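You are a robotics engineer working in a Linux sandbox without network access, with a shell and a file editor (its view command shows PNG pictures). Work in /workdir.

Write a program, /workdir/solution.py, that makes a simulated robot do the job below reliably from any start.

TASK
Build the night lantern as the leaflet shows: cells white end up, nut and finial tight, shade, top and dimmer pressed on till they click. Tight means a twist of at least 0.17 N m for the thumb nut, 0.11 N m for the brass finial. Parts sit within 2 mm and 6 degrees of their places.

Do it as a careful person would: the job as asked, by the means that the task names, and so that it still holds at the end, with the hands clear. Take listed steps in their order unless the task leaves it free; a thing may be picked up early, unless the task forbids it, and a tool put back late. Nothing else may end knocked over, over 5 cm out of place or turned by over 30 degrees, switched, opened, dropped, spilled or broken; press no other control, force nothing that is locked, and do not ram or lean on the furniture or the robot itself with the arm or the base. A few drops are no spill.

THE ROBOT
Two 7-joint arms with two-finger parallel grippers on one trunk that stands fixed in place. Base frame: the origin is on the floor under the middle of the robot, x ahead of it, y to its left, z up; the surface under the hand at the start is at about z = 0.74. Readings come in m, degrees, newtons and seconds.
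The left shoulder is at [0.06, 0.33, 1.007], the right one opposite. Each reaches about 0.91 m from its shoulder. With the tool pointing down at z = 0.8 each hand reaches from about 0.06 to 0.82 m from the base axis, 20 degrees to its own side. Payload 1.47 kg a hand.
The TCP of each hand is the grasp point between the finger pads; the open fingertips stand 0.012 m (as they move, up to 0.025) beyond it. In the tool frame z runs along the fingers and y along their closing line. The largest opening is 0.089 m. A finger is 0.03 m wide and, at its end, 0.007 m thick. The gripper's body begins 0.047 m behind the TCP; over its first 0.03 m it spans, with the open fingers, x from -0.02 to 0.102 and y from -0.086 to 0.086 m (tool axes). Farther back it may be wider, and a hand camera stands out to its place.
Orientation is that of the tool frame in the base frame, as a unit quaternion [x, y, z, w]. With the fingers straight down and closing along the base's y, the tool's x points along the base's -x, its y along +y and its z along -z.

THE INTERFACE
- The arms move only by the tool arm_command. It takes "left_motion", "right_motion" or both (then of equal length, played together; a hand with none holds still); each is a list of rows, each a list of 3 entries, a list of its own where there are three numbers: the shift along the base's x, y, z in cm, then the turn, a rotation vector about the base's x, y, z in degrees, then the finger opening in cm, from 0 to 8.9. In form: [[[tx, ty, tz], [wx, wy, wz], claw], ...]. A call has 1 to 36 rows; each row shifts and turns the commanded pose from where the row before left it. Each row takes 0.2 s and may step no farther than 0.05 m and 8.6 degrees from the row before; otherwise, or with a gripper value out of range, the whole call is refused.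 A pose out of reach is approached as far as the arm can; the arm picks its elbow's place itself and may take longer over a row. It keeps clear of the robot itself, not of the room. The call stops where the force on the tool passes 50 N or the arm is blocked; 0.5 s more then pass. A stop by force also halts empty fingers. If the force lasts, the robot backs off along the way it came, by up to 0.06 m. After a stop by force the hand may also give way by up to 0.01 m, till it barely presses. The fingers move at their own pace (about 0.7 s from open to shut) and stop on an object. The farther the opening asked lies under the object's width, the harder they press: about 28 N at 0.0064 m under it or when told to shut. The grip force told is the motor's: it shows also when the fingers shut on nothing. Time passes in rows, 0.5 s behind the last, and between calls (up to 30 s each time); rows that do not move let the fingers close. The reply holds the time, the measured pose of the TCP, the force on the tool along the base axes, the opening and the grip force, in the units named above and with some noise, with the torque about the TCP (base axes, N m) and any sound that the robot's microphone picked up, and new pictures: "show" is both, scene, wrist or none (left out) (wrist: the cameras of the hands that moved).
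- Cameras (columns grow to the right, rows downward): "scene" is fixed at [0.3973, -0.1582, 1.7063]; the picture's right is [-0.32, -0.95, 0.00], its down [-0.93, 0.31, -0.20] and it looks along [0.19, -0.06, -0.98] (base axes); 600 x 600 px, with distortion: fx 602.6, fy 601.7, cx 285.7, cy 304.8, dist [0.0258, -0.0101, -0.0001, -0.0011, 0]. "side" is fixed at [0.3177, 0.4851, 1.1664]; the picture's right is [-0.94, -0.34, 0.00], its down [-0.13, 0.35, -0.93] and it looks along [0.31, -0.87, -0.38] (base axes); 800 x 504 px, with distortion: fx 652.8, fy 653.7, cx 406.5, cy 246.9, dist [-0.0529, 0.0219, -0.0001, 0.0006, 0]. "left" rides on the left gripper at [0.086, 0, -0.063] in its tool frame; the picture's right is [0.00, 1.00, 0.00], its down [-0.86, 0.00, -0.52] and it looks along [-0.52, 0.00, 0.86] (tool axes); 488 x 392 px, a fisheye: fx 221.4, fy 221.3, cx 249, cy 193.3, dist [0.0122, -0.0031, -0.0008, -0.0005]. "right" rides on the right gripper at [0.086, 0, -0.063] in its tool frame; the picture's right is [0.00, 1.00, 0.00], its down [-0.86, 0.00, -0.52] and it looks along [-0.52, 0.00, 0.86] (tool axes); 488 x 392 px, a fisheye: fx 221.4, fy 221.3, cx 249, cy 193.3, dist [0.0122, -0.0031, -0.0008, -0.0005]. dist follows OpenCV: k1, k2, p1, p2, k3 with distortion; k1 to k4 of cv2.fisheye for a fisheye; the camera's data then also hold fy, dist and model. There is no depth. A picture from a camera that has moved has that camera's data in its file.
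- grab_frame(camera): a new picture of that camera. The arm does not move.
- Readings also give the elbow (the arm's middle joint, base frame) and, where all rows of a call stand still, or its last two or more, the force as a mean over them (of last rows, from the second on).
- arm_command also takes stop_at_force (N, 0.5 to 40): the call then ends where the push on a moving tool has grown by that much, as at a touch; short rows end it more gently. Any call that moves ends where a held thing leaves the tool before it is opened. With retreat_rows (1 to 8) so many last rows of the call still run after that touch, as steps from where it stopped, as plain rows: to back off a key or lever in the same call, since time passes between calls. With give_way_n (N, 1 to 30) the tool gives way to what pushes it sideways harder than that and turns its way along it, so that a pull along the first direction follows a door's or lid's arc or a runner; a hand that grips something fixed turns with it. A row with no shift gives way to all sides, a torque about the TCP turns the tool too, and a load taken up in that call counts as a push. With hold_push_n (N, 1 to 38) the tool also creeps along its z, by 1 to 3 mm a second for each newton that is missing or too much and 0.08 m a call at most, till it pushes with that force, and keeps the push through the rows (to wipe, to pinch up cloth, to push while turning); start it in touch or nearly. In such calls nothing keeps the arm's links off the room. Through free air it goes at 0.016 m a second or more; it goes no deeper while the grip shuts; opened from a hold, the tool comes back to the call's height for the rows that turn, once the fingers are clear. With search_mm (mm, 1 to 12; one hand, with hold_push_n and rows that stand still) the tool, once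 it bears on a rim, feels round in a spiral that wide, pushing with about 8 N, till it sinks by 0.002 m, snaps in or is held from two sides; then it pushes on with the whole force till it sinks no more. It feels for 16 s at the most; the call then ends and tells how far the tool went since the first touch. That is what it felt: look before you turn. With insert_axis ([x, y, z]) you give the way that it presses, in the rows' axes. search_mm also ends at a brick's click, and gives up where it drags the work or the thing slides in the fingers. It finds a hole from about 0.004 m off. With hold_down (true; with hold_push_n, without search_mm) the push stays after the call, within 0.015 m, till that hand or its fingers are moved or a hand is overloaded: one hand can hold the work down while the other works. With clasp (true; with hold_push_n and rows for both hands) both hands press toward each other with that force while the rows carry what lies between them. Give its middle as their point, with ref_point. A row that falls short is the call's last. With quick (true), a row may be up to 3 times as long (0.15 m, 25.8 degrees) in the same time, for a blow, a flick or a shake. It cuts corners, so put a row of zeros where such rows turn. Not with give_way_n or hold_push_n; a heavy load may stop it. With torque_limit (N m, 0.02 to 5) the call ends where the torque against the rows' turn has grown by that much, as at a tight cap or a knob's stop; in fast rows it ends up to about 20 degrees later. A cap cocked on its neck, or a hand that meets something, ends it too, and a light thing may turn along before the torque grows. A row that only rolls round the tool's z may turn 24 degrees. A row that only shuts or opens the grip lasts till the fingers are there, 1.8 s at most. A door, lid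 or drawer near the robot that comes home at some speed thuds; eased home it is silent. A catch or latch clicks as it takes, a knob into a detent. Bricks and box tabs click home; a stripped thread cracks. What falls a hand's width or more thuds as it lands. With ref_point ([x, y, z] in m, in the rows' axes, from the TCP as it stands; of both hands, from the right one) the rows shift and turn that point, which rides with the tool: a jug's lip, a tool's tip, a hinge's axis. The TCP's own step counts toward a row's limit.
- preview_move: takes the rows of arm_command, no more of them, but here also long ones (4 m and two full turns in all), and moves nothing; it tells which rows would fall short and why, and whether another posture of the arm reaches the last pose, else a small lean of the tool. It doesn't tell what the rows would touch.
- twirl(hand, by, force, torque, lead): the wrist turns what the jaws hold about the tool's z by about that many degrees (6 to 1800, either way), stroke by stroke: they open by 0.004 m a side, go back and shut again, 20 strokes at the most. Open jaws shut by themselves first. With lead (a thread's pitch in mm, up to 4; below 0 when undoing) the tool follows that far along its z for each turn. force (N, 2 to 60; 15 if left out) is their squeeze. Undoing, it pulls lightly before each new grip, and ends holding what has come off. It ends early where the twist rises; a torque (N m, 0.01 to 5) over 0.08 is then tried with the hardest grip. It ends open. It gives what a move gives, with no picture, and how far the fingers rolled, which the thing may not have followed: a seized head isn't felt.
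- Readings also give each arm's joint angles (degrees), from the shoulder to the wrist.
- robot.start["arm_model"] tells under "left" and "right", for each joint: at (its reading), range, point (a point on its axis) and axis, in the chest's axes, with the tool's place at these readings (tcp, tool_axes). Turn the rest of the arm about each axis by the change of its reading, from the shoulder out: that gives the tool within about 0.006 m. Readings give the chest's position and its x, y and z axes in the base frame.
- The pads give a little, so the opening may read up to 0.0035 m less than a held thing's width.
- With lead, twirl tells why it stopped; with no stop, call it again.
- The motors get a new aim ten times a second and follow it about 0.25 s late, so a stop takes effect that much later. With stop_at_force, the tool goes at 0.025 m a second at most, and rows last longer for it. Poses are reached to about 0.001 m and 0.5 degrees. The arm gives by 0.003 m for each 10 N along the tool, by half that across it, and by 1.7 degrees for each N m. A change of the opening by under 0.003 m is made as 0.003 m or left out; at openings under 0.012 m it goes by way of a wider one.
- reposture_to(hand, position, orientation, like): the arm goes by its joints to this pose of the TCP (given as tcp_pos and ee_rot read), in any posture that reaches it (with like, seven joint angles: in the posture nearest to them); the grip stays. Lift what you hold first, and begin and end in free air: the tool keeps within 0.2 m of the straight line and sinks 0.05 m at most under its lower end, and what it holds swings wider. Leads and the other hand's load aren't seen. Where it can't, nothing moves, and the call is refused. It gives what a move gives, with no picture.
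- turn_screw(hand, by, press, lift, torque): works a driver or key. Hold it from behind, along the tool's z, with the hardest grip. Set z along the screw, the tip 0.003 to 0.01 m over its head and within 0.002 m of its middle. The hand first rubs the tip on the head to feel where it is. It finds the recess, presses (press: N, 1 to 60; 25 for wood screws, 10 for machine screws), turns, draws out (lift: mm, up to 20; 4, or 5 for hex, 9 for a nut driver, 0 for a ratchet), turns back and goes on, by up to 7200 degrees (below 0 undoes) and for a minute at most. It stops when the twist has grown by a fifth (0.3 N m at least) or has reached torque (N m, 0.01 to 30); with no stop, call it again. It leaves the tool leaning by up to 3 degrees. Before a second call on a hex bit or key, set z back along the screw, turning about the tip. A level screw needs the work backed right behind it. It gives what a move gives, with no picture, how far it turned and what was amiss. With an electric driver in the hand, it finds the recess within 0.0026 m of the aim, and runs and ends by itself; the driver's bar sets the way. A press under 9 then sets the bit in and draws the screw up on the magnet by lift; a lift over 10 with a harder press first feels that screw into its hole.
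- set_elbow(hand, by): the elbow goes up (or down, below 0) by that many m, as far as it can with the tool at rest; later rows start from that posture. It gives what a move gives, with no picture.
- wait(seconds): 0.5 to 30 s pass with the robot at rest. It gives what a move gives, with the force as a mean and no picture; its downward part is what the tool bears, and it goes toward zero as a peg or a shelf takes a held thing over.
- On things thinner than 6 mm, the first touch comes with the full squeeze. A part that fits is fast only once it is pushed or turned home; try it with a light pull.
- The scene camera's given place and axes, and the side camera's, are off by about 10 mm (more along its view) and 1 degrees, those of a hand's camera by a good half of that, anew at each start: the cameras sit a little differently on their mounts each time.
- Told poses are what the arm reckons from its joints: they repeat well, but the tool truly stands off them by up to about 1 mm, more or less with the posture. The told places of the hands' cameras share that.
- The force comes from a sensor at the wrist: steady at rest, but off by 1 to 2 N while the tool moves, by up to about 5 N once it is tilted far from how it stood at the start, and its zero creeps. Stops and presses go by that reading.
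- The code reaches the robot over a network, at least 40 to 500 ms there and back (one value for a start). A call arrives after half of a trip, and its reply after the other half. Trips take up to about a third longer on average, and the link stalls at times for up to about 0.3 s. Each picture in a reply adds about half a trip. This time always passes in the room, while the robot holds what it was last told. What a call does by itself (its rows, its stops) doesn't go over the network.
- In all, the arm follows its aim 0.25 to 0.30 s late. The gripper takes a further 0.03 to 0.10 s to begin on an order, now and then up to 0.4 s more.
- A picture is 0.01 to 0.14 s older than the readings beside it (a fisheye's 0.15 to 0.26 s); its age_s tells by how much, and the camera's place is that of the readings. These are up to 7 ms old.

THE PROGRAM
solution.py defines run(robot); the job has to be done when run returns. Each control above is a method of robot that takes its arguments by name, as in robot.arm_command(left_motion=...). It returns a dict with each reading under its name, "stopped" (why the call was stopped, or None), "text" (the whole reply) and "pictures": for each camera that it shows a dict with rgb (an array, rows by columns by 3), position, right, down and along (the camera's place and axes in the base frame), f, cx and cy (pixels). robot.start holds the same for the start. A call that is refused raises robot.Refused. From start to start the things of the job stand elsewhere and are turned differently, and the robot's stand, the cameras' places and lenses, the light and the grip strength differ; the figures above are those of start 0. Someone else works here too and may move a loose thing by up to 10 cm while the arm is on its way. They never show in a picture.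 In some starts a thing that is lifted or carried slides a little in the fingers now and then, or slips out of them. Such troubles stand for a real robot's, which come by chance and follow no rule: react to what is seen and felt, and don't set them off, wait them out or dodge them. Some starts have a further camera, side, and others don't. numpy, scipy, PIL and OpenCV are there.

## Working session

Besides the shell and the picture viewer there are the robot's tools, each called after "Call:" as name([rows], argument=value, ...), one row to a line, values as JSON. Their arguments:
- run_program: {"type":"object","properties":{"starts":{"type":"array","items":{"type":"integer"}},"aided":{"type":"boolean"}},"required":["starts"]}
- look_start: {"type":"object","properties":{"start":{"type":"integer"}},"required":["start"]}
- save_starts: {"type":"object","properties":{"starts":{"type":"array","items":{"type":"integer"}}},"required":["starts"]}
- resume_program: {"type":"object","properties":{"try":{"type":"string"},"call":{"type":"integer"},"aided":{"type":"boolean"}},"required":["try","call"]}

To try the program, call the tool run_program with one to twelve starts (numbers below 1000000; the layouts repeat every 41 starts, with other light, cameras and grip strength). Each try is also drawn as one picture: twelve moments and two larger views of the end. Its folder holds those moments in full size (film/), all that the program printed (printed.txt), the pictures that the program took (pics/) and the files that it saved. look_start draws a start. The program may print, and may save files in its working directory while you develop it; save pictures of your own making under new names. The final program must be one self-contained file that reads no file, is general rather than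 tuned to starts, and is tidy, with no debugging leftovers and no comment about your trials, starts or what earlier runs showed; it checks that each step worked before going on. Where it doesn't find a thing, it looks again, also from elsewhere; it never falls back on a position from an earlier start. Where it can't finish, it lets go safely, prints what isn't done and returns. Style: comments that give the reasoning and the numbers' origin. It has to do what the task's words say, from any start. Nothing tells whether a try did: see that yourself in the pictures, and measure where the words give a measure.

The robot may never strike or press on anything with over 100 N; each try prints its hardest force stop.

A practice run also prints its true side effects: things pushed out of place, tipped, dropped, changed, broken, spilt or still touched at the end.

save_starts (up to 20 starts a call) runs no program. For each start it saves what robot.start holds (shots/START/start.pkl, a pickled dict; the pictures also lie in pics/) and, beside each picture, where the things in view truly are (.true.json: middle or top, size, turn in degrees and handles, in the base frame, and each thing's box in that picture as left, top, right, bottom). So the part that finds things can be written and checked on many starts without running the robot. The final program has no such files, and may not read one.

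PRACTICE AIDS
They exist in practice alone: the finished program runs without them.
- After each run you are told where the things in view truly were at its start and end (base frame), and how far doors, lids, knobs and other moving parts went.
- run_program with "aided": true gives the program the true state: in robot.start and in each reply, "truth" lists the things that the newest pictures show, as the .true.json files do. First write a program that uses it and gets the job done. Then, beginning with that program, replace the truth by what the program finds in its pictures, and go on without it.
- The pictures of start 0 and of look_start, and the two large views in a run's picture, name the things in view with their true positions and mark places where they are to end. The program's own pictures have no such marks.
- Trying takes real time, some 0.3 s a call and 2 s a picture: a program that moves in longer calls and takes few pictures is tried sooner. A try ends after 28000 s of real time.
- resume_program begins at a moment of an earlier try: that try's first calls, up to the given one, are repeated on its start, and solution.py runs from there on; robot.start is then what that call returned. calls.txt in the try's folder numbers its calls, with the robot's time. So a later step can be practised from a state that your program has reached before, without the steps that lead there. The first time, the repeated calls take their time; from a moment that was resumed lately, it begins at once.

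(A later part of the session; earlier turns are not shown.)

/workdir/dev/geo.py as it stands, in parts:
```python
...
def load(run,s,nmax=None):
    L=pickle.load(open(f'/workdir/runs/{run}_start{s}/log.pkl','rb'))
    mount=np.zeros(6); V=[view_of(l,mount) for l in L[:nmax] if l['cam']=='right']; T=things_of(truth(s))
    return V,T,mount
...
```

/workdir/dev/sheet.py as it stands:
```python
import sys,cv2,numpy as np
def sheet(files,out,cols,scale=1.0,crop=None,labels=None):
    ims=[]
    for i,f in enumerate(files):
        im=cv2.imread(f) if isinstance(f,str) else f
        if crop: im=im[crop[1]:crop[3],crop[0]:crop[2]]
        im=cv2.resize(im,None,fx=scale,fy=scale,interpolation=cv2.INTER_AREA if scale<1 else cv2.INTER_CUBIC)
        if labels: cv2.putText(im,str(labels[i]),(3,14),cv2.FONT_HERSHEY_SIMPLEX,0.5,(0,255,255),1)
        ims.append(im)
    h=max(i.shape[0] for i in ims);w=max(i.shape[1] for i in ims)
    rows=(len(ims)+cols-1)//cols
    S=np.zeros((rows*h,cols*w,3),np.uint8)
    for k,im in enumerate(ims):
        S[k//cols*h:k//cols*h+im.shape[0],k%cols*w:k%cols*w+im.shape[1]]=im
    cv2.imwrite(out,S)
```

Call:
run_program(starts=[6,17,25,1,8,15,5,21])

```text
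start 6: the program ran to its end; ended at 848 s after 466 calls; force stops 0; side effects: none; picture: runs/021_start6/film.png
truly, at the start (base frame, m): lantern foot middle [0.625, -0.485, 0.783], turned -136.0 degrees; green cell middle [0.639, -0.114, 0.765], turned 41.0 degrees; green cell middle [0.481, -0.136, 0.765], turned -102.0 degrees; green cell middle [0.566, -0.238, 0.765], turned -34.0 degrees; battery barrel middle [0.61, 0.03, 0.766], turned 133.0 degrees; brass collar middle [0.641, -0.267, 0.746], turned 49.0 degrees; light plate middle [0.733, -0.085, 0.747], turned -135.0 degrees; amber filter middle [0.48, -0.073, 0.757], turned 83.0 degrees; thumb nut middle [0.346, -0.288, 0.748], turned 99.0 degrees; lantern shade middle [0.545, -0.167, 0.766], turned -59.0 degrees; lantern top middle [0.369, -0.344, 0.753], turned -89.0 degrees; brass finial middle [0.5, -0.277, 0.754], turned -65.0 degrees; dimmer cap middle [0.55, -0.363, 0.747], turned 0.0 degrees; anchor winch middle [0.475, 0.115, 0.747], turned -90.0 degrees; foremast middle [0.575, 0.115, 0.771], turned -90.0 degrees
truly, at the end (base frame, m): lantern foot middle [0.694, -0.324, 0.783], turned 19.0 degrees; green cell middle [0.706, -0.326, 0.781], turned 166.0 degrees; green cell middle [0.69, -0.312, 0.781], turned -171.0 degrees; green cell middle [0.686, -0.333, 0.781], turned 89.0 degrees; battery barrel middle [0.694, -0.324, 0.782], turned 130.0 degrees; brass collar middle [0.694, -0.324, 0.762], turned 25.0 degrees; light plate middle [0.693, -0.324, 0.815], turned -138.0 degrees; amber filter middle [0.694, -0.325, 0.834], turned 82.0 degrees; thumb nut middle [0.694, -0.324, 0.825], turned -168.0 degrees; lantern shade middle [0.694, -0.324, 0.843],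 turned -63.0 degrees; lantern top middle [0.694, -0.324, 0.876], turned -105.0 degrees; brass finial middle [0.694, -0.324, 0.895], turned -55.0 degrees; dimmer cap middle [0.708, -0.364, 0.764], turned -53.0 degrees; crane tower middle [0.475, 0.28, 0.755], turned -90.0 degrees; model hull middle [0.565, 0.356, 0.802], turned -90.0 degrees; deck crane middle [0.475, 0.2, 0.755], turned -90.0 degrees
cell: no place to set the foot down
cell: the foot slipped out of the fingers
The lantern is built.

start 17: the program ran to its end; ended at 818 s after 431 calls; force stops 0; side effects: none; picture: runs/021_start17/film.png
truly, at the start (base frame, m): lantern foot middle [0.429, -0.186, 0.783], turned -84.0 degrees; green cell middle [0.607, -0.074, 0.765], turned 164.0 degrees; green cell middle [0.498, -0.062, 0.765], turned -128.0 degrees; green cell middle [0.545, -0.516, 0.765], turned -18.0 degrees; battery barrel middle [0.585, -0.275, 0.766], turned -17.0 degrees; brass collar middle [0.756, -0.103, 0.746], turned 53.0 degrees; light plate middle [0.606, -0.439, 0.747], turned -7.0 degrees; amber filter middle [0.495, -0.31, 0.757], turned 175.0 degrees; thumb nut middle [0.547, -0.365, 0.748], turned -175.0 degrees; lantern shade middle [0.761, -0.445, 0.766], turned -6.0 degrees; lantern top middle [0.438, -0.479, 0.753], turned -136.0 degrees; brass finial middle [0.5, -0.414, 0.754], turned -84.0 degrees; dimmer cap middle [0.66, -0.271, 0.747], turned 81.0 degrees; anchor winch middle [0.525, 0.115, 0.747], turned -90.0 degrees; foremast middle [0.625, 0.115, 0.771], turned -90.0 degrees; deck crane middle [0.525, 0.2, 0.755], turned -90.0 degrees
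truly, at the end (base frame, m): lantern foot middle [0.425, -0.095, 0.783], turned -84.0 degrees; green cell middle [0.42, -0.106, 0.781], turned -70.0 degrees; green cell middle [0.437, -0.093, 0.781], turned -121.0 degrees; green cell middle [0.418, -0.085, 0.781], turned 19.0 degrees; battery barrel middle [0.425, -0.095, 0.782], turned -19.0 degrees; brass collar middle [0.425, -0.095, 0.762], turned 70.0 degrees; light plate middle [0.425, -0.094, 0.815], turned -9.0 degrees; amber filter middle [0.425, -0.094, 0.834], turned 175.0 degrees; thumb nut middle [0.425, -0.095, 0.825], turned -103.0 degrees; lantern shade middle [0.426, -0.093, 0.843], turned -11.0 degrees; lantern top middle [0.426, -0.093, 0.876], turned -155.0 degrees; brass finial middle [0.426, -0.093, 0.895], turned -167.0 degrees; dimmer cap middle [0.382, -0.099, 0.764], turned 28.0 degrees; crane tower middle [0.525, 0.28, 0.755], turned -90.0 degrees; model hull middle [0.615, 0.356, 0.802], turned -90.0 degrees; deck crane middle [0.525, 0.2, 0.755], turned -90.0 degrees
cell: the foot is not where it was
The lantern is built.

start 25: the program ran to its end; ended at 818 s after 447 calls; force stops 0; side effects: none; picture: runs/021_start25/film.png
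truly, at the start (base frame, m): lantern foot middle [0.751, -0.303, 0.783], turned -83.0 degrees; green cell middle [0.4, -0.17, 0.765], turned 65.0 degrees; green cell middle [0.537, -0.015, 0.765], turned -120.0 degrees; green cell middle [0.588, -0.151, 0.765], turned -78.0 degrees; battery barrel middle [0.631, 0.03, 0.766], turned 50.0 degrees; brass collar middle [0.618, -0.225, 0.746], turned -86.0 degrees; light plate middle [0.441, -0.095, 0.747], turned 95.0 degrees; amber filter middle [0.492, -0.46, 0.757], turned -111.0 degrees; thumb nut middle [0.608, -0.375, 0.748], turned -141.0 degrees; lantern shade middle [0.636, -0.464, 0.766], turned 140.0 degrees; lantern top middle [0.505, -0.344, 0.753], turned 5.0 degrees; brass finial middle [0.598, -0.32, 0.754], turned -135.0 degrees; dimmer cap middle [0.524, -0.078, 0.747], turned -166.0 degrees; anchor winch middle [0.525, 0.115, 0.747], turned -90.0 degrees; deck crane middle [0.525, 0.2, 0.755], turned -90.0 degrees; foremast middle [0.625, 0.115, 0.771], turned -90.0 degrees
truly, at the end (base frame, m): lantern foot middle [0.705, -0.302, 0.783], turned -85.0 degrees; green cell middle [0.717, -0.301, 0.781], turned -20.0 degrees; green cell middle [0.7, -0.313, 0.781], turned -127.0 degrees; green cell middle [0.698, -0.292, 0.781], turned 47.0 degrees; battery barrel middle [0.706, -0.302, 0.782], turned 48.0 degrees; brass collar middle [0.705, -0.302, 0.762], turned -41.0 degrees; light plate middle [0.706, -0.302, 0.815], turned 92.0 degrees; amber filter middle [0.706, -0.301, 0.834], turned -112.0 degrees; thumb nut middle [0.705, -0.302, 0.825], turned -49.0 degrees; lantern shade middle [0.706, -0.301, 0.843], turned 131.0 degrees; lantern top middle [0.706, -0.301, 0.876], turned -21.0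 degrees; brass finial middle [0.706, -0.301, 0.895], turned -152.0 degrees; dimmer cap middle [0.662, -0.306, 0.764], turned 92.0 degrees; crane tower middle [0.525, 0.28, 0.755], turned -90.0 degrees; model hull middle [0.615, 0.356, 0.802], turned -90.0 degrees; deck crane middle [0.525, 0.2, 0.755], turned -90.0 degrees
cell: the cell slipped out of the fingers
The lantern is built.

start 1: the program ran to its end; ended at 757 s after 403 calls; force stops 0; side effects: none; picture: runs/021_start1/film.png
truly, at the start (base frame, m): lantern foot middle [0.568, -0.217, 0.783], turned -13.0 degrees; green cell middle [0.57, 0.076, 0.765], turned -38.0 degrees; green cell middle [0.455, -0.087, 0.765], turned -30.0 degrees; green cell middle [0.452, -0.255, 0.765], turned 130.0 degrees; battery barrel middle [0.686, 0.003, 0.766], turned 4.0 degrees; brass collar middle [0.734, 0.125, 0.746], turned -38.0 degrees; light plate middle [0.739, -0.099, 0.747], turned -78.0 degrees; amber filter middle [0.545, -0.048, 0.757], turned 87.0 degrees; thumb nut middle [0.669, -0.253, 0.748], turned -108.0 degrees; lantern shade middle [0.583, -0.362, 0.766], turned 101.0 degrees; lantern top middle [0.737, -0.388, 0.753], turned -148.0 degrees; brass finial middle [0.422, -0.168, 0.754], turned -33.0 degrees; dimmer cap middle [0.747, -0.232, 0.747], turned -27.0 degrees; anchor winch middle [0.525, 0.165, 0.747], turned -90.0 degrees; foremast middle [0.625, 0.165, 0.771], turned -90.0 degrees; deck crane middle [0.525, 0.25, 0.755], turned -90.0 degrees
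truly, at the end (base frame, m): lantern foot middle [0.568, -0.217, 0.783], turned -13.0 degrees; green cell middle [0.578, -0.225, 0.781], turned 115.0 degrees; green cell middle [0.557, -0.22, 0.781], turned 94.0 degrees; green cell middle [0.571, -0.205, 0.781], turned -2.0 degrees; battery barrel middle [0.568, -0.216, 0.782], turned 3.0 degrees; brass collar middle [0.568, -0.217, 0.762], turned -22.0 degrees; light plate middle [0.569, -0.216, 0.815], turned -87.0 degrees; amber filter middle [0.569, -0.216, 0.834], turned 86.0 degrees; thumb nut middle [0.568, -0.217, 0.825], turned -136.0 degrees; lantern shade middle [0.57, -0.216, 0.843], turned 97.0 degrees; lantern top middle [0.57, -0.216, 0.876], turned -159.0 degrees; brass finial middle [0.57, -0.216, 0.895], turned 85.0 degrees; dimmer cap middle [0.559, -0.259, 0.764], turned -82.0 degrees; crane tower middle [0.525, 0.33, 0.755], turned -90.0 degrees; deck crane middle [0.525, 0.25, 0.755], turned -90.0 degrees; model hull middle [0.615, 0.406, 0.802], turned -90.0 degrees
The lantern is built.

start 8: the program ran to its end; ended at 1251 s after 535 calls; force stops 0; side effects: none; picture: runs/021_start8/film.png
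truly, at the start (base frame, m): lantern foot middle [0.459, -0.156, 0.783], turned 171.0 degrees; green cell middle [0.572, -0.016, 0.765], turned 110.0 degrees; green cell middle [0.612, -0.049, 0.765], turned 122.0 degrees; green cell middle [0.668, -0.213, 0.765], turned -9.0 degrees; battery barrel middle [0.751, -0.202, 0.766], turned 1.0 degrees; brass collar middle [0.813, 0.012, 0.746], turned 100.0 degrees; light plate middle [0.832, -0.21, 0.747], turned -51.0 degrees; amber filter middle [0.501, -0.317, 0.757], turned -116.0 degrees; thumb nut middle [0.596, -0.22, 0.748], turned 43.0 degrees; lantern shade middle [0.653, -0.294, 0.766], turned -138.0 degrees; lantern top middle [0.701, -0.466, 0.753], turned -16.0 degrees; brass finial middle [0.428, -0.298, 0.754], turned -84.0 degrees; dimmer cap middle [0.638, -0.408, 0.747], turned -74.0 degrees; anchor winch middle [0.575, 0.115, 0.747], turned -90.0 degrees; deck crane middle [0.575, 0.2, 0.755], turned -90.0 degrees; foremast middle [0.675, 0.115, 0.771], turned -90.0 degrees
truly, at the end (base frame, m): lantern foot middle [0.457, -0.158, 0.783], turned 173.0 degrees; green cell middle [0.456, -0.169, 0.781], turned 165.0 degrees; green cell middle [0.448, -0.15, 0.781], turned -125.0 degrees; green cell middle [0.468, -0.152, 0.781], turned 121.0 degrees; battery barrel middle [0.457, -0.157, 0.782], turned 3.0 degrees; brass collar middle [0.458, -0.157, 0.762], turned 101.0 degrees; light plate middle [0.832, -0.21, 0.747], turned -51.0 degrees; amber filter middle [0.501, -0.317, 0.757], turned -116.0 degrees; thumb nut middle [0.596, -0.22, 0.748], turned 43.0 degrees; lantern shade middle [0.653, -0.294, 0.766], turned -138.0 degrees; lantern top middle [0.701, -0.466, 0.753], turned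 -16.0 degrees; brass finial middle [0.428, -0.298, 0.754], turned -84.0 degrees; dimmer cap middle [0.462, -0.115, 0.764], turned 155.0 degrees; crane tower middle [0.575, 0.28, 0.755], turned -90.0 degrees
dimmer: the fingers did not close on the dimmer
collar: it does not lie in its place
collar: the collar is not to be seen
collar: the fingers did not close on the collar
collar: the collar is not to be seen
collar: the collar is not to be seen
collar: the fingers did not close on the collar
collar: the fingers did not close on the collar
collar: the collar is not to be seen
collar: the collar is not to be seen
collar: the collar is not to be seen
Not done: collar, plate, nut, filter, shade, top, finial.

start 15: the program ran to its end; ended at 1346 s after 589 calls; force stops 0; side effects: none; picture: runs/021_start15/film.png
truly, at the start (base frame, m): lantern foot middle [0.525, -0.209, 0.783], turned 170.0 degrees; green cell middle [0.6, -0.029, 0.765], turned 18.0 degrees; green cell middle [0.526, -0.079, 0.765], turned 49.0 degrees; green cell middle [0.639, -0.194, 0.765], turned 39.0 degrees; battery barrel middle [0.685, 0.051, 0.766], turned -5.0 degrees; brass collar middle [0.453, 0.041, 0.746], turned 139.0 degrees; light plate middle [0.702, -0.057, 0.747], turned 173.0 degrees; amber filter middle [0.748, -0.235, 0.757], turned -45.0 degrees; thumb nut middle [0.76, -0.347, 0.748], turned -19.0 degrees; lantern shade middle [0.67, -0.413, 0.766], turned -157.0 degrees; lantern top middle [0.45, -0.338, 0.753], turned -39.0 degrees; brass finial middle [0.576, -0.354, 0.754], turned 176.0 degrees; dimmer cap middle [0.773, -0.065, 0.747], turned -147.0 degrees; anchor winch middle [0.525, 0.115, 0.747], turned -90.0 degrees; deck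 crane middle [0.525, 0.2, 0.755], turned -90.0 degrees; foremast middle [0.625, 0.115, 0.771], turned -90.0 degrees
truly, at the end (base frame, m): lantern foot middle [0.462, -0.231, 0.783], turned 171.0 degrees; green cell middle [0.453, -0.223, 0.781], turned 162.0 degrees; green cell middle [0.46, -0.243, 0.781], turned -49.0 degrees; green cell middle [0.474, -0.227, 0.781], turned -25.0 degrees; battery barrel middle [0.461, -0.231, 0.782], turned -6.0 degrees; brass collar middle [0.451, 0.041, 0.746], turned 129.0 degrees; light plate middle [0.702, -0.057, 0.747], turned 173.0 degrees; amber filter middle [0.748, -0.235, 0.757], turned -45.0 degrees; thumb nut middle [0.76, -0.347, 0.748], turned -19.0 degrees; lantern shade middle [0.67, -0.413, 0.766], turned -157.0 degrees; lantern top middle [0.45, -0.338, 0.753], turned -39.0 degrees; brass finial middle [0.576, -0.354, 0.754], turned 176.0 degrees; dimmer cap middle [0.469, -0.189, 0.764], turned -122.0 degrees; crane tower middle [0.525, 0.28, 0.755], turned -90.0 degrees; model hull middle [0.615, 0.356, 0.802], turned -90.0 degrees; deck crane middle [0.525, 0.2, 0.755], turned -90.0 degrees
cell: the foot is not where it was
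cell: the cell slipped out of the fingers
cell: the cell slipped out of the fingers
collar: the collar slipped out of the fingers
collar: the collar is not to be seen
collar: the collar is not to be seen
collar: the collar is not to be seen
collar: the collar is not to be seen
collar: the collar is not to be seen
collar: the collar is not to be seen
collar: the collar is not to be seen
collar: the collar is not to be seen
collar: the collar is not to be seen
Not done: collar, plate, nut, filter, shade, top, finial.

start 5: the program ran to its end; ended at 710 s after 391 calls; force stops 0; side effects: none; picture: runs/021_start5/film.png
truly, at the start (base frame, m): lantern foot middle [0.574, -0.164, 0.783], turned -140.0 degrees; green cell middle [0.559, -0.04, 0.765], turned 18.0 degrees; green cell middle [0.436, -0.142, 0.765], turned -127.0 degrees; green cell middle [0.479, -0.03, 0.765], turned -15.0 degrees; battery barrel middle [0.379, -0.001, 0.766], turned -7.0 degrees; brass collar middle [0.647, 0.06, 0.746], turned 19.0 degrees; light plate middle [0.724, -0.072, 0.747], turned -55.0 degrees; amber filter middle [0.633, -0.28, 0.757], turned -102.0 degrees; thumb nut middle [0.363, -0.342, 0.748], turned -133.0 degrees; lantern shade middle [0.491, -0.32, 0.766], turned -163.0 degrees; lantern top middle [0.609, -0.396, 0.753], turned -138.0 degrees; brass finial middle [0.701, -0.262, 0.754], turned -106.0 degrees; dimmer cap middle [0.564, -0.323, 0.747], turned 99.0 degrees; anchor winch middle [0.475, 0.165, 0.747], turned -90.0 degrees; foremast middle [0.575, 0.165, 0.771], turned -90.0 degrees; deck crane middle [0.475, 0.25, 0.755], turned -90.0 degrees
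truly, at the end (base frame, m): lantern foot middle [0.574, -0.163, 0.783], turned -140.0 degrees; green cell middle [0.562, -0.165, 0.781], turned 132.0 degrees; green cell middle [0.582, -0.172, 0.781], turned -26.0 degrees; green cell middle [0.578, -0.151, 0.781], turned 101.0 degrees; battery barrel middle [0.575, -0.162, 0.782], turned -7.0 degrees; brass collar middle [0.575, -0.162, 0.762], turned 34.0 degrees; light plate middle [0.575, -0.163, 0.815], turned -54.0 degrees; amber filter middle [0.575, -0.162, 0.834], turned -96.0 degrees; thumb nut middle [0.574, -0.163, 0.825], turned 132.0 degrees; lantern shade middle [0.575, -0.162, 0.843], turned -162.0 degrees; lantern top middle [0.575, -0.162, 0.876], turned -139.0 degrees; brass finial middle [0.575, -0.162, 0.895], turned 112.0 degrees; dimmer cap middle [0.546, -0.13, 0.764], turned 34.0 degrees; crane tower middle [0.475, 0.33, 0.755], turned -90.0 degrees; model hull middle [0.565, 0.406, 0.802], turned -90.0 degrees; deck crane middle [0.475, 0.25, 0.755], turned -90.0 degrees
The lantern is built.

start 21: the program ran to its end; ended at 1287 s after 692 calls; force stops 0; side effects: none; picture: runs/021_start21/film.png
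truly, at the start (base frame, m): lantern foot middle [0.665, -0.158, 0.783], turned -85.0 degrees; green cell middle [0.602, 0.066, 0.765], turned 79.0 degrees; green cell middle [0.662, 0.025, 0.765], turned -34.0 degrees; green cell middle [0.633, -0.257, 0.765], turned -23.0 degrees; battery barrel middle [0.796, -0.148, 0.766], turned 73.0 degrees; brass collar middle [0.75, 0.074, 0.746], turned -89.0 degrees; light plate middle [0.475, 0.037, 0.747], turned 107.0 degrees; amber filter middle [0.582, -0.04, 0.757], turned -95.0 degrees; thumb nut middle [0.569, -0.294, 0.748], turned -7.0 degrees; lantern shade middle [0.671, -0.351, 0.766], turned -109.0 degrees; lantern top middle [0.741, -0.268, 0.753], turned -120.0 degrees; brass finial middle [0.597, -0.418, 0.754], turned 172.0 degrees; dimmer cap middle [0.548, -0.224, 0.747], turned -3.0 degrees; anchor winch middle [0.575, 0.165, 0.747], turned -90.0 degrees; deck crane middle [0.575, 0.25, 0.755], turned -90.0 degrees; foremast middle [0.675, 0.165, 0.771], turned -90.0 degrees
truly, at the end (base frame, m): lantern foot middle [0.665, -0.158, 0.783], turned -85.0 degrees; green cell middle [0.657, -0.148, 0.781], turned -155.0 degrees; green cell middle [0.659, -0.169, 0.781], turned 92.0 degrees; green cell middle [0.676, -0.157, 0.781], turned 133.0 degrees; battery barrel middle [0.665, -0.158, 0.782], turned 70.0 degrees; brass collar middle [0.665, -0.158, 0.762], turned -90.0 degrees; light plate middle [0.664, -0.158, 0.815], turned 107.0 degrees; amber filter middle [0.664, -0.158, 0.834], turned -94.0 degrees; thumb nut middle [0.665, -0.158, 0.825], turned 40.0 degrees; lantern shade middle [0.665, -0.157, 0.843], turned -66.0 degrees; lantern top middle [0.665, -0.157, 0.876], turned 171.0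 degrees; brass finial middle [0.665, -0.157, 0.895], turned 140.0 degrees; dimmer cap middle [0.622, -0.162, 0.764], turned -153.0 degrees; crane tower middle [0.575, 0.33, 0.755], turned -90.0 degrees; deck crane middle [0.575, 0.25, 0.755], turned -90.0 degrees
top: it has slid in the fingers
finial: the fingers did not close on the finial
finial: the finial slipped out of the fingers
finial: it does not go in
The lantern is built.
```

```bash
cd /workdir; echo == 8; sed -n '/MOUNT dimmer/,$p' runs/021_start8/notes.txt | head -90; echo == 15; cat runs/021_start15/notes.txt | grep -vE "guide" | head -130
```

```text
== 8
108 234 MOUNT dimmer
111 243 sight dimmer [-0.62  0.59] 0.47
114 250 grip dimmer 180 0 0.0
114 250 PRINT dimmer: the fingers did not close on the  dimmer
133 278 survey 8 8 [  0.41  -5.61 -10.62   5.46  -6.68 -11.47]
133 278 MOUNT dimmer
136 294 sight dimmer [-1.34  0.54] 0.4
140 305 grip dimmer -150 0 16.5
143 312 sight foot [0.06 0.46] 0.45
147 320 in hand -0.03 [0.28, 0.17]
150 333 peck 0 0 [-3.89 -2.53 -5.42] [ 0.7 -0.1  2.1]
151 335 press 12 0.98 [-2.9 -0.6 11.8] 0
152 337 press 18 -0.33 [-6.7 -1.7 18.9] 1
155 342 MOUNT collar
158 348 sight collar [-0.51 -0.37] 0.51
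162 358 grip collar 45 35 58.7
165 363 bare 1313 0
166 364 in hand -0.4 [0.42, 0.42]
171 375 set down collar 34.76 0.22 0.1
176 382 sight collar [-0.46 -0.24] 0.45
179 389 grip collar 45 0 58.7
182 394 sight foot [-2.21 -1.06] 0.46
182 394 guide [0.37 0.35] [0.37 0.35] 0.39
184 397 in hand -0.98 [0.43, 0.43]
186 403 peck 0 0 [ 0.42 -0.04 -4.9 ] [ 0.1  0.1 -0.1]
187 407 lowered 0.3 [-0.1  0.1 -0.2]
190 410 inspect collar 8.9 0.35
190 410 PRINT collar: it does not lie in its place
193 416 sight foot [-0.04 -0.54] 0.4
193 416 guide [ 0.14 -0.12] [0.54 0.19] 0.38
197 423 on lantern collar [-0.19  0.89 -1.78] 2.6 0.33 0.13
197 423 MOUNT collar
209 451 examine collar [289.   -13.23 770.  ] 90.0 -6.34 0.08
214 471 PRINT collar: the collar is not to be seen
230 499 survey 6 7 [  0.41  -5.61 -10.62   5.46  -6.68 -11.47]
230 499 MOUNT collar
238 525 examine collar [ 484.34 -334.87  770.  ] 90.0 -8.63 0.03
249 552 examine collar [289.04 -29.05 770.  ] 90.0 -7.05 0.07
257 577 examine collar [ 287.05 -142.22  770.  ] 90.0 -0.27 0.11
260 586 sight collar [0.08 4.94] 0.44
263 595 grip collar -1 25 0.0
263 595 PRINT collar: the fingers did not close on the  collar
288 649 foot seen [0.5, 0.47, 0.38]
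288 649 foot [ 457.03 -157.    740.  ] 176.41
288 649 survey 6 7 [  0.41  -5.61 -10.62   5.46  -6.68 -11.47]
288 649 MOUNT collar
298 680 examine collar [ 513.67 -295.22  770.  ] 90.0 -109.28 0.02
298 680 PRINT collar: the collar is not to be seen
314 713 survey 6 7 [  0.41  -5.61 -10.62   5.46  -6.68 -11.47]
314 713 MOUNT collar
333 753 examine collar [287.39  -5.62 770.  ] 90.0 -1.49 0.1
344 786 PRINT collar: the collar is not to be seen
360 812 survey 6 7 [  0.41  -5.61 -10.62   5.46  -6.68 -11.47]
360 812 MOUNT collar
373 849 examine collar [287.55  -4.79 770.  ] 90.0 -0.66 0.1
383 878 sight collar [ 0.32 -3.85] 0.39
386 886 grip collar 0 35 0.0
386 886 PRINT collar: the fingers did not close on the  collar
405 917 survey 6 7 [  0.41  -5.61 -10.62   5.46  -6.68 -11.47]
405 917 MOUNT collar
413 946 examine collar [ 476.56 -331.8   770.  ] 90.0 163.69 0.03
424 974 examine collar [289.   -33.33 770.  ] 90.0 -6.99 0.06
432 999 examine collar [ 286.95 -141.96  770.  ] 90.0 0.23 0.11
435 1008 sight collar [-0.01  5.34] 0.43
438 1017 grip collar 0 25 0.0
438 1017 PRINT collar: the fingers did not close on the  collar
457 1048 survey 6 7 [  0.41  -5.61 -10.62   5.46  -6.68 -11.47]
457 1048 MOUNT collar
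465 1073 examine collar [ 497.66 -287.52  770.  ] 90.0 70.31 0.02
480 1108 PRINT collar: the collar is not to be seen
497 1138 survey 6 7 [  0.41  -5.61 -10.62   5.46  -6.68 -11.47]
497 1138 MOUNT collar
507 1171 examine collar [288.53  -6.38 770.  ] 90.0 173.78 0.08
507 1171 PRINT collar: the collar is not to be seen
524 1209 survey 6 7 [  0.41  -5.61 -10.62   5.46  -6.68 -11.47]
524 1209 MOUNT collar
534 1242 examine collar [288.91 -12.66 770.  ] 90.0 -6.29 0.08
534 1242 PRINT collar: the collar is not to be seen
535 1251 PRINT Not done: collar, plate, nut, filter, sh ade, top, finial.
== 15
23 56 foot seen [0.0, -0.01, -0.01]
23 56 PRINT cell: the foot is not where it was
45 105 foot seen [0.52, 0.45, 0.44]
45 105 foot [ 461.5  -230.67  740.  ] 171.7
45 105 survey 12 12 [ 1.93  2.71 -2.85 -2.77 -1.17  1.14]
45 105 MOUNT cell
48 119 sight cell [ 0.23 -0.06] 0.29
51 129 grip cell 0 0 14.3
54 134 sight foot [-0.   -0.29] 0.41
56 138 in hand -0.33 [0.34, 0.34]
58 145 peck 0 0 [ 0.51  0.31 -4.89] [-0.1 -0.3  0. ]
59 148 lowered -0.09 [-0.4 -0.4  1.1]
62 151 inspect cell 0.57 0.24
62 151 MOUNT cell
65 157 sight cell [-0.24  0.07] 0.57
68 164 grip cell -105 0 14.3
70 169 PRINT cell: the cell slipped out of the finger s
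88 199 survey 10 11 [ 1.93  2.71 -2.85 -2.77 -1.17  1.14]
88 199 MOUNT cell
96 224 examine cell [ 594.42 -204.13  747.2 ] 90.0 -29.73 0.27
99 233 sight cell [ 0.15 -0.17] 0.3
103 242 grip cell -30 35 14.3
107 249 bare 261 0
108 250 in hand -0.16 [0.23, 0.23]
114 269 set down cell 55.11 0.16 -0.07
120 281 sight cell [-0.11  0.08] 0.5
123 290 grip cell -75 0 13.9
128 298 sight foot [0.56 0.32] 0.44
131 302 in hand 0.6 [0.21, 0.22]
134 310 peck 0 0 [-0.25 -0.55 -4.59] [-0.1 -0.4 -0.1]
135 312 lowered 0.01 [-0.2 -0.2  0.6]
138 316 inspect cell -0.28 0.34
138 316 MOUNT cell
141 320 sight cell [ 0.63 -0.45] 0.39
144 328 grip cell 15 0 14.3
145 329 PRINT cell: the cell slipped out of the finger s
163 358 survey 9 10 [ 1.93  2.71 -2.85 -2.77 -1.17  1.14]
163 358 MOUNT cell
171 384 examine cell [570.19 -45.57 747.2 ] 90.0 -149.59 0.24
175 398 sight cell [ 0.72 -0.31] 0.31
178 407 grip cell -151 35 14.3
182 419 bare 261 0
183 420 in hand -0.32 [0.25, 0.26]
188 432 set down cell 54.93 0.25 -0.3
193 444 sight cell [ 1.48 -0.24] 0.44
196 455 grip cell 150 0 14.3
199 461 sight foot [0.31 0.23] 0.43
202 466 in hand 0.85 [0.28, 0.28]
204 472 peck 0 0 [ 0.05 -0.31 -4.81] [ 0.1  0.2 -0.1]
205 474 lowered 0.69 [0.3 0.  1.2]
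208 478 inspect cell -0.45 0.34
208 478 MOUNT barrel
211 484 sight barrel [ 0.06 -0.14] 0.47
214 491 grip barrel 90 15 53.3
217 496 bare 1117 0
218 497 in hand 0.15 [0.37, 0.37]
222 506 set down barrel 15.11 0.14 0.01
226 511 sight barrel [-0.34  0.59] 0.47
229 518 grip barrel 90 0 53.3
232 524 sight foot [-0.15 -0.2 ] 0.47
235 529 in hand -0.32 [0.37, 0.37]
237 536 peck 0 0 [ 0.23 -0.07 -4.8 ] [0.4 0.2 0. ]
238 538 lowered 0.2 [-0.2  0.4  1. ]
241 542 inspect barrel -0.91 0.36
241 542 MOUNT dimmer
244 548 sight dimmer [-0.55 -0.19] 0.4
247 554 grip dimmer 60 15 16.7
250 559 bare 293 0
251 561 in hand -0.09 [0.37, 0.37]
255 569 set down dimmer 14.78 0.16 0.2
259 574 sight dimmer [ 0.8  -0.76] 0.43
262 581 grip dimmer 60 0 16.7
266 588 sight foot [0.45 0.09] 0.42
270 594 in hand 0.35 [0.25, 0.25]
273 602 peck 0 0 [ 0.36 -1.35 -4.69] [ 0.1 -0.2  1.2]
274 604 press 12 0.91 [-4.3 -0.2 13. ] 0
275 606 press 18 -0.09 [-6.4 -0.2 18. ] 1
278 610 MOUNT collar
281 616 sight collar [-0.17  0.73] 0.48
284 624 grip collar 75 0 60.1
286 626 PRINT collar: the collar slipped out of the fi ngers
304 654 survey 6 7 [ 1.93  2.71 -2.85 -2.77 -1.17  1.14]
304 654 MOUNT collar
312 680 examine collar [439.63  50.71 745.95] 0.0 0.0 0.02
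312 680 PRINT collar: the collar is not to be seen
328 714 survey 6 7 [ 1.93  2.71 -2.85 -2.77 -1.17  1.14]
328 714 MOUNT collar
336 740 examine collar [ 770.45 -224.85  770.  ] 90.0 -115.79 0.02
346 766 examine collar [440.82  52.95 745.95] 0.0 0.0 0.02
355 791 examine collar [468.24  25.   770.  ] 90.0 136.08 0.03
355 791 PRINT collar: the collar is not to be seen
371 823 survey 6 7 [ 1.93  2.71 -2.85 -2.77 -1.17  1.14]
371 823 MOUNT collar
391 873 PRINT collar: the collar is not to be seen
407 900 survey 6 7 [ 1.93  2.71 -2.85 -2.77 -1.17  1.14]
407 900 MOUNT collar
415 924 examine collar [439.73  50.63 745.95] 0.0 0.0 0.02
431 964 PRINT collar: the collar is not to be seen
447 991 survey 6 7 [ 1.93  2.71 -2.85 -2.77 -1.17  1.14]
447 991 MOUNT collar
455 1016 examine collar [439.    51.6  745.95] 0.0 0.0 0.02
473 1059 PRINT collar: the collar is not to be seen
489 1086 survey 6 7 [ 1.93  2.71 -2.85 -2.77 -1.17  1.14]
489 1086 MOUNT collar
500 1118 examine collar [441.29  52.6  745.95] 0.0 0.0 0.02
508 1141 examine collar [ 770.71 -224.87  770.  ] 90.0 -115.47 0.02
518 1168 examine collar [459.18  29.05 745.95] 0.0 0.0 0.03
524 1187 PRINT collar: the collar is not to be seen
540 1214 survey 6 7 [ 1.93  2.71 -2.85 -2.77 -1.17  1.14]
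540 1214 MOUNT collar
540 1214 PRINT collar: the collar is not to be seen
556 1253 survey 6 7 [ 1.93  2.71 -2.85 -2.77 -1.17  1.14]
556 1253 MOUNT collar
564 1277 examine collar [439.85  50.35 745.95] 0.0 0.0 0.02
564 1277 PRINT collar: the collar is not to be seen
580 1310 survey 6 7 [ 1.93  2.71 -2.85 -2.77 -1.17  1.14]
580 1310 MOUNT collar
588 1335 examine collar [439.72  50.39 745.95] 0.0 0.0 0.02
588 1335 PRINT collar: the collar is not to be seen
589 1346 PRINT Not done: collar, plate, nut, filter, sh ade, top, finial.
```

```bash
cd /workdir; echo == 6; head -30 runs/021_start6/notes.txt; echo == 21; sed -n '/MOUNT nut/,$p' runs/021_start21/notes.txt | grep -vE "guide|grip (nut)"; grep -h -E "inspect" runs/021*/notes.txt | awk '{print $4,$5,$6}' | sort | tr '\n' ';'
```

```text
== 6
25 55 foot seen [0.34, 0.36, 0.43]
25 55 foot [ 625.25 -485.47  740.  ] -135.83
25 55 survey 12 12 [ 4.28  4.13  0.83 -7.36 12.1   3.16]
28 64 sight foot [-0.27 -0.  ] 0.37
32 77 grip foot 75 15 45.2
36 88 bare 3442 125
39 91 bare 3446 125
41 94 bare 3437 104
43 96 bare 3420 112
45 98 bare 3437 113
47 101 bare 3422 97
49 104 bare 3443 121
51 106 bare 3439 116
53 108 bare 3449 103
55 111 bare 3436 115
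57 114 bare 3436 112
59 116 bare 3434 119
61 118 bare 3434 108
63 120 bare 3433 107
65 124 bare 3445 112
67 126 bare 3439 103
69 130 bare 3443 121
71 132 bare 3438 121
73 134 bare 3439 139
75 138 bare 3438 153
75 138 PRINT cell: no place to set the foot down
77 142 bare 3443 166
79 148 bare 3428 131
81 153 bare 3431 167
82 156 PRINT cell: the foot slipped out of the finger s
== 21
202 363 MOUNT nut
206 369 sight nut [0.79 0.97] 0.25
212 379 sight foot [-0.24 -0.29] 0.45
214 382 in hand -0.06 [0.25, 0.25]
217 387 peck 0 0 [ 0.74 -0.22 -3.6 ] [ 2.6 -0.5  2.9]
222 395 pull 0.2 83.0 [ 3.7  0.8 -4.9]
228 405 stroke 292.64 292.64 82.1 [0.01, 0.1, 0.03] None
235 418 stroke 315.32 607.97 80.99 [0.08, 0.1, 0.04] None
242 432 stroke 314.5 922.47 80.01 [0.08, 0.12, 0.04] None
249 445 stroke 315.21 1237.68 79.44 [0.13, 0.11, 0.03] None
256 458 stroke 315.24 1552.92 78.67 [-0.07, 0.12, 0.04] None
263 472 stroke 315.1 1868.02 77.38 [0.14, 0.1, 0.02] None
270 483 stroke 115.37 1983.39 77.31 [0.04, -0.03, 0.03] stopped in row 7 (right hand): the torqu
276 491 tighten 11.86 76.5 [0.1, 0.07, 0.01] stopped in row 5 (right hand): the torqu
278 494 MOUNT filter
282 498 sight filter [0.18 0.24] 0.37
285 505 grip filter 105 0 36.7
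289 510 sight foot [ 0.2  -0.04] 0.42
293 514 in hand -0.86 [0.3, 0.28]
295 519 peck 0 0 [-0.12  0.05 -4.8 ] [ 0.6 -0.7  0. ]
296 520 lowered -0.2 [ 0.5 -0.7  0.6]
299 523 inspect filter 0.13 0.3
299 523 MOUNT shade
303 533 sight shade [-0.25  0.82] 0.47
306 540 grip shade -165 0 48.3
311 548 sight foot [-0.24 -1.52] 0.36
314 552 in hand 4.75 [0.16, 0.32]
317 559 peck 0 0 [ 0.31  0.44 -2.85] [-0.2 -0.8  3.1]
318 560 press 12 1.95 [-3.7 -0.5 12.1] 1
319 562 press 18 1.76 [-4.1  0.1 17.5] 1
320 564 press 24 -2.15 [-9.1  0.  21.7] 2
323 568 MOUNT top
327 577 sight top [0.39 0.73] 0.46
330 584 grip top 60 0 50.0
333 588 sight foot [0.13 1.83] 0.41
335 590 in hand 2.61 [0.05, 0.33]
335 590 PRINT top: it has slid in the fingers
337 593 pull 3.0 149.39 [ 0.5 -0.7 -0.6]
341 599 bare 1009 0
342 600 in hand 0.49 [0.32, 0.32]
346 609 set down top 0.04 0.18 1.09
347 610 MOUNT top
351 620 sight top [-0.47 -0.74] 0.38
354 628 grip top 90 0 50.0
358 635 sight foot [-0.11 -0.71] 0.35
360 639 in hand 0.64 [0.29, 0.29]
363 644 peck 0 0 [ 0.5   0.41 -3.  ] [ 2.   1.8 -0.2]
364 646 press 12 0.1 [-2.4  1.4 12.1] 3
367 650 MOUNT finial
372 658 sight finial [0.34 1.15] 0.46
375 664 grip finial -165 0 0.0
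375 664 PRINT finial: the fingers did not close on the  finial
395 690 survey 1 1 [ 4.29 -1.34  7.18 10.63 -0.13 -0.42]
395 690 MOUNT finial
399 702 sight finial [0.77 0.59] 0.42
403 711 grip finial -90 0 24.8
404 713 PRINT finial: the finial slipped out of the fi ngers
423 738 survey 0 1 [ 4.29 -1.34  7.18 10.63 -0.13 -0.42]
423 738 MOUNT finial
432 760 examine finial [ 685.25 -321.45  754.1 ] 0.0 0.0 0.18
435 772 sight finial [ 3.01 -4.75] 0.2
438 782 grip finial -105 0 25.2
441 788 sight foot [-0.01  0.62] 0.43
443 791 in hand -0.2 [-0.02, 0.02]
446 796 peck 0 0 [ 0.17 -0.48 -1.4 ] [-0.1 -0.6  3.6]
450 802 pull 2.7 150.1 [ 0.7 -0.3 -0.4]
454 812 peck 0.8 0 [ 1.06  0.85 -0.4 ] [ 0.2 -0.2  3.6]
457 817 pull 2.2 150.4 [ 0.6 -0.2  0. ]
461 826 peck -0.8 0 [-0.36 -1.07 -1.4 ] [-0.7 -0.5  3.3]
465 832 pull 2.5 150.7 [ 0.5 -0.2 -0.5]
469 842 peck 0 0.8 [ 0.41 -0.61 -1.  ] [-0.8 -0.3  2.8]
473 848 pull 2.7 151.1 [ 0.3  0.1 -0.3]
477 858 peck 0 -0.8 [-0.67  1.27 -0.4 ] [-0.4  0.   3.2]
481 864 pull 3.4 150.7 [ 0.3  0.  -0.2]
485 873 peck 1.3 0.7 [ 1.91 -1.61 -0.3 ] [-0.5 -0.2  3.1]
488 878 pull 2.1 151.4 [ 0.7 -0.1 -0.6]
492 888 peck -1.3 -0.7 [-1.31 -0.87 -1.2 ] [-1.2 -1.5  3.7]
496 894 pull 2.4 151.0 [ 0.3  0.3 -0.3]
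500 903 peck 1.3 -0.7 [ 0.15  0.6  -0.1 ] [-0.6 -0.2  3.2]
504 909 pull 2.2 150.7 [ 0.3 -0.1 -0.6]
508 919 peck -1.3 0.7 [-0.37 -2.08 -1.4 ] [-0.5 -0.2  3.1]
513 926 pull 3.9 153.3 [ 0.6  0.3 -0.7]
514 931 PRINT finial: it does not go in
516 934 pull 2.5 160.3 [ 0.4  0.  -0.3]
520 940 bare 437 0
521 942 in hand 0.25 [0.0, 0.03]
525 955 set down finial 0.16 0.07 1.7
544 979 survey 0 1 [ 4.29 -1.34  7.18 10.63 -0.13 -0.42]
547 987 sight foot [-0.53  0.89] 0.47
551 996 on lantern finial [-0.89  2.02 13.54] 2.76 0.13 0.0
551 996 MOUNT finial
559 1011 examine finial [ 644.23 -257.48  754.1 ] 180.0 -0.04 0.3
563 1026 sight finial [-0.57 -0.24] 0.44
567 1035 grip finial -120 35 24.8
571 1040 bare 437 0
572 1042 in hand -0.7 [0.25, 0.25]
577 1055 set down finial 64.39 80.41 17.33
588 1078 examine finial [ 644.26 -257.94  752.5 ] 90.0 31.42 0.16
593 1092 sight finial [-0.12 -0.17] 0.22
596 1098 grip finial 30 0 24.8
599 1104 bare 437 0
600 1105 in hand -0.28 [0.31, 0.31]
605 1118 set down finial 65.35 24.44 3.5
616 1142 examine finial [ 625.38 -269.71  754.1 ] 0.0 0.0 0.32
620 1154 sight finial [-0.33 -0.66] 0.47
623 1161 grip finial 30 0 24.8
626 1165 sight foot [ 0.22 -0.02] 0.47
628 1169 in hand -0.37 [0.25, 0.25]
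631 1175 peck 0 0 [ 0.23 -0.39 -2.9 ] [-0.3  0.1  3.1]
635 1181 pull 0.1 146.5 [ 1.9  2.3 -4.2]
640 1188 grip finial 120 0 24.8
641 1191 stroke 292.39 292.39 145.4 [-0.04, 0.13, 0.01] None
647 1200 grip finial 142 0 24.8
648 1205 stroke 314.76 607.15 144.28 [0.09, 0.11, 0.01] None
654 1214 grip finial 143 0 24.8
655 1218 stroke 315.1 922.25 143.61 [0.0, 0.31, 0.01] None
661 1228 grip finial 143 0 24.8
662 1233 stroke 315.21 1237.46 142.83 [0.08, 0.18, 0.01] None
668 1243 grip finial 143 0 24.8
669 1247 stroke 315.21 1552.67 142.06 [-0.04, 0.2, 0.01] None
675 1256 grip finial 143 0 24.8
676 1260 stroke 315.32 1867.99 140.89 [-0.11, 0.17, 0.01] None
682 1269 grip finial 143 0 24.8
683 1271 stroke 117.59 1985.58 140.61 [-0.06, 0.05, -0.07] stopped in row 7 (right hand): the torqu
688 1277 grip finial 160 0 24.8
689 1282 tighten 30.12 138.5 [0.01, 0.06, -0.09] stopped in row 12 (right hand): the torq
692 1287 PRINT The lantern is built.
barrel -0.0 0.33;barrel -0.33 0.38;barrel -0.67 0.38;barrel -0.8 0.32;barrel -0.91 0.36;barrel -1.08 0.36;barrel 0.16 0.37;barrel 0.57 0.31;cell -0.11 0.33;cell -0.13 0.28;cell -0.18 0.32;cell -0.19 0.31;cell -0.28 0.32;cell -0.28 0.34;cell -0.34 0.3;cell -0.36 0.24;cell -0.37 0.27;cell -0.44 0.24;cell -0.45 0.33;cell -0.45 0.34;cell -0.76 0.29;cell -0.81 0.31;cell -0.96 0.26;cell -1.02 0.31;cell -1.29 0.31;cell 0.01 0.24;cell 0.03 0.27;cell 0.28 0.35;cell 0.46 0.27;cell 0.47 0.24;cell 0.57 0.24;cell 0.77 0.27;collar -0.09 0.33;collar -0.5 0.26;collar 0.05 0.36;collar 0.32 0.24;collar 1.0 0.3;collar 1.38 0.4;collar 8.9 0.35;filter -0.07 0.34;filter -0.53 0.34;filter -0.63 0.34;filter -0.67 0.3;filter 0.13 0.3;filter 0.22 0.31;plate 0.1 0.34;plate 0.43 0.35;plate 0.59 0.34;plate 0.89 0.34;plate 0.93 0.34;plate 1.38 0.32;
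```

```bash
cd /workdir; grep -h tighten runs/021*/notes.txt; cat dev/common.py | head -60; cat > /tmp/pics.py <<'E'
import sys; sys.path.insert(0,'/workdir/dev')
from common import *
# pics.py RUN call,call,... [cols]
st,log=pickle.load(open(f'/workdir/runs/{sys.argv[1]}/log.pkl','rb'))
ims=[];lab=[]
for c in sys.argv[2].split(','):
    a,_,b=c.partition('-')
    for i in range(int(a),int(b or a)+1):
        r=log[i-1][2]
        if not isinstance(r,str) and r.get('pictures'):
            im=r['pictures']['right']['rgb'][:,:,::-1]; ims.append(((im/255.)**0.6*255).astype(np.uint8)); lab.append(str(i))
sheet(ims,'/workdir/view/a.png',int(sys.argv[3]) if len(sys.argv)>3 else 3,float(sys.argv[4]) if len(sys.argv)>4 else 1.0,labels=lab)
E
python3 /tmp/pics.py 021_start6 28,36,39,47,61,75 3
```

```text
262 511 tighten 52.24 75.3 [-0.08, 0.03, -0.13] stopped in row 19 (right hand): the torq
399 751 tighten 13.78 140.7 [-0.02, -0.02, -0.05] stopped in row 6 (right hand): the torqu
278 540 tighten 60.95 74.2 [-0.01, -0.16, -0.05] stopped in row 21 (right hand): the torq
428 813 tighten 32.19 137.1 [0.06, -0.06, -0.07] stopped in row 12 (right hand): the torq
276 491 tighten 11.86 76.5 [0.1, 0.07, 0.01] stopped in row 5 (right hand): the torqu
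689 1282 tighten 30.12 138.5 [0.01, 0.06, -0.09] stopped in row 12 (right hand): the torq
306 581 tighten 70.82 75.6 [-0.01, -0.01, -0.11] stopped in row 26 (right hand): the torq
444 813 tighten 33.09 140.1 [-0.1, -0.09, -0.08] stopped in row 12 (right hand): the torq
249 466 tighten 19.03 74.3 [0.07, 0.08, -0.12] stopped in row 8 (right hand): the torqu
386 703 tighten 2.43 140.7 [0.03, 0.08, 0.0] stopped in row 3 (right hand): the torqu
327 611 tighten 64.68 76.3 [0.06, 0.09, -0.04] stopped in row 23 (right hand): the torq
463 842 tighten 25.13 138.8 [0.0, 0.14, -0.08] stopped in row 10 (right hand): the torq
import numpy as np, cv2, pickle, json, glob, sys
sys.path.insert(0,'/workdir/dev')
from sheet import sheet
from scipy.spatial.transform import Rotation as Rot
def truth(s):
    T={}
    for f in glob.glob(f'/workdir/shots/{s}/pics/*.true.json'):
        for t in json.load(open(f))['things']: T[(t['name'],tuple(t['centre']))]=t
    return list(T.values())
def start(s): return pickle.load(open(f'/workdir/shots/{s}/start.pkl','rb'))
def project(p,X,pos=None,R=None):
    R=np.array([p['right'],p['down'],p['along']]).T if R is None else R
    pos=p['position'] if pos is None else pos
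    c=(np.asarray(X)-pos)@R; d=p['dist']
    if p['model']=='fisheye':
        r=np.hypot(c[...,0],c[...,1])+1e-12; t=np.arctan2(r,c[...,2]); t2=t*t
        s=t*(1+t2*(d[0]+t2*(d[1]+t2*(d[2]+t2*d[3]))))/r
        x,y=c[...,0]*s,c[...,1]*s
    else:
        a,b=c[...,0]/c[...,2],c[...,1]/c[...,2]; r2=a*a+b*b; k=1+r2*(d[0]+r2*(d[1]+r2*d[4]))
        x=a*k+2*d[2]*a*b+d[3]*(r2+2*a*a); y=b*k+d[2]*(r2+2*b*b)+2*d[3]*a*b
    return np.stack([p['f']*x+p['cx'],p['fy']*y+p['cy']],-1)
def ortho(p,z=0.74,x0=0.2,x1=1.1,y0=-0.7,y1=0.35,res=0.002):
    xs=np.arange(x1,x0,-res); ys=np.arange(y1,y0,-res)
    X=np.stack(np.broadcast_arrays(xs[:,None],ys[None,:],z),-1)
    uv=project(p,X).astype(np.float32)
    return cv2.remap(p['rgb'],uv[...,0],uv[...,1],cv2.INTER_LINEAR),xs,ys
```

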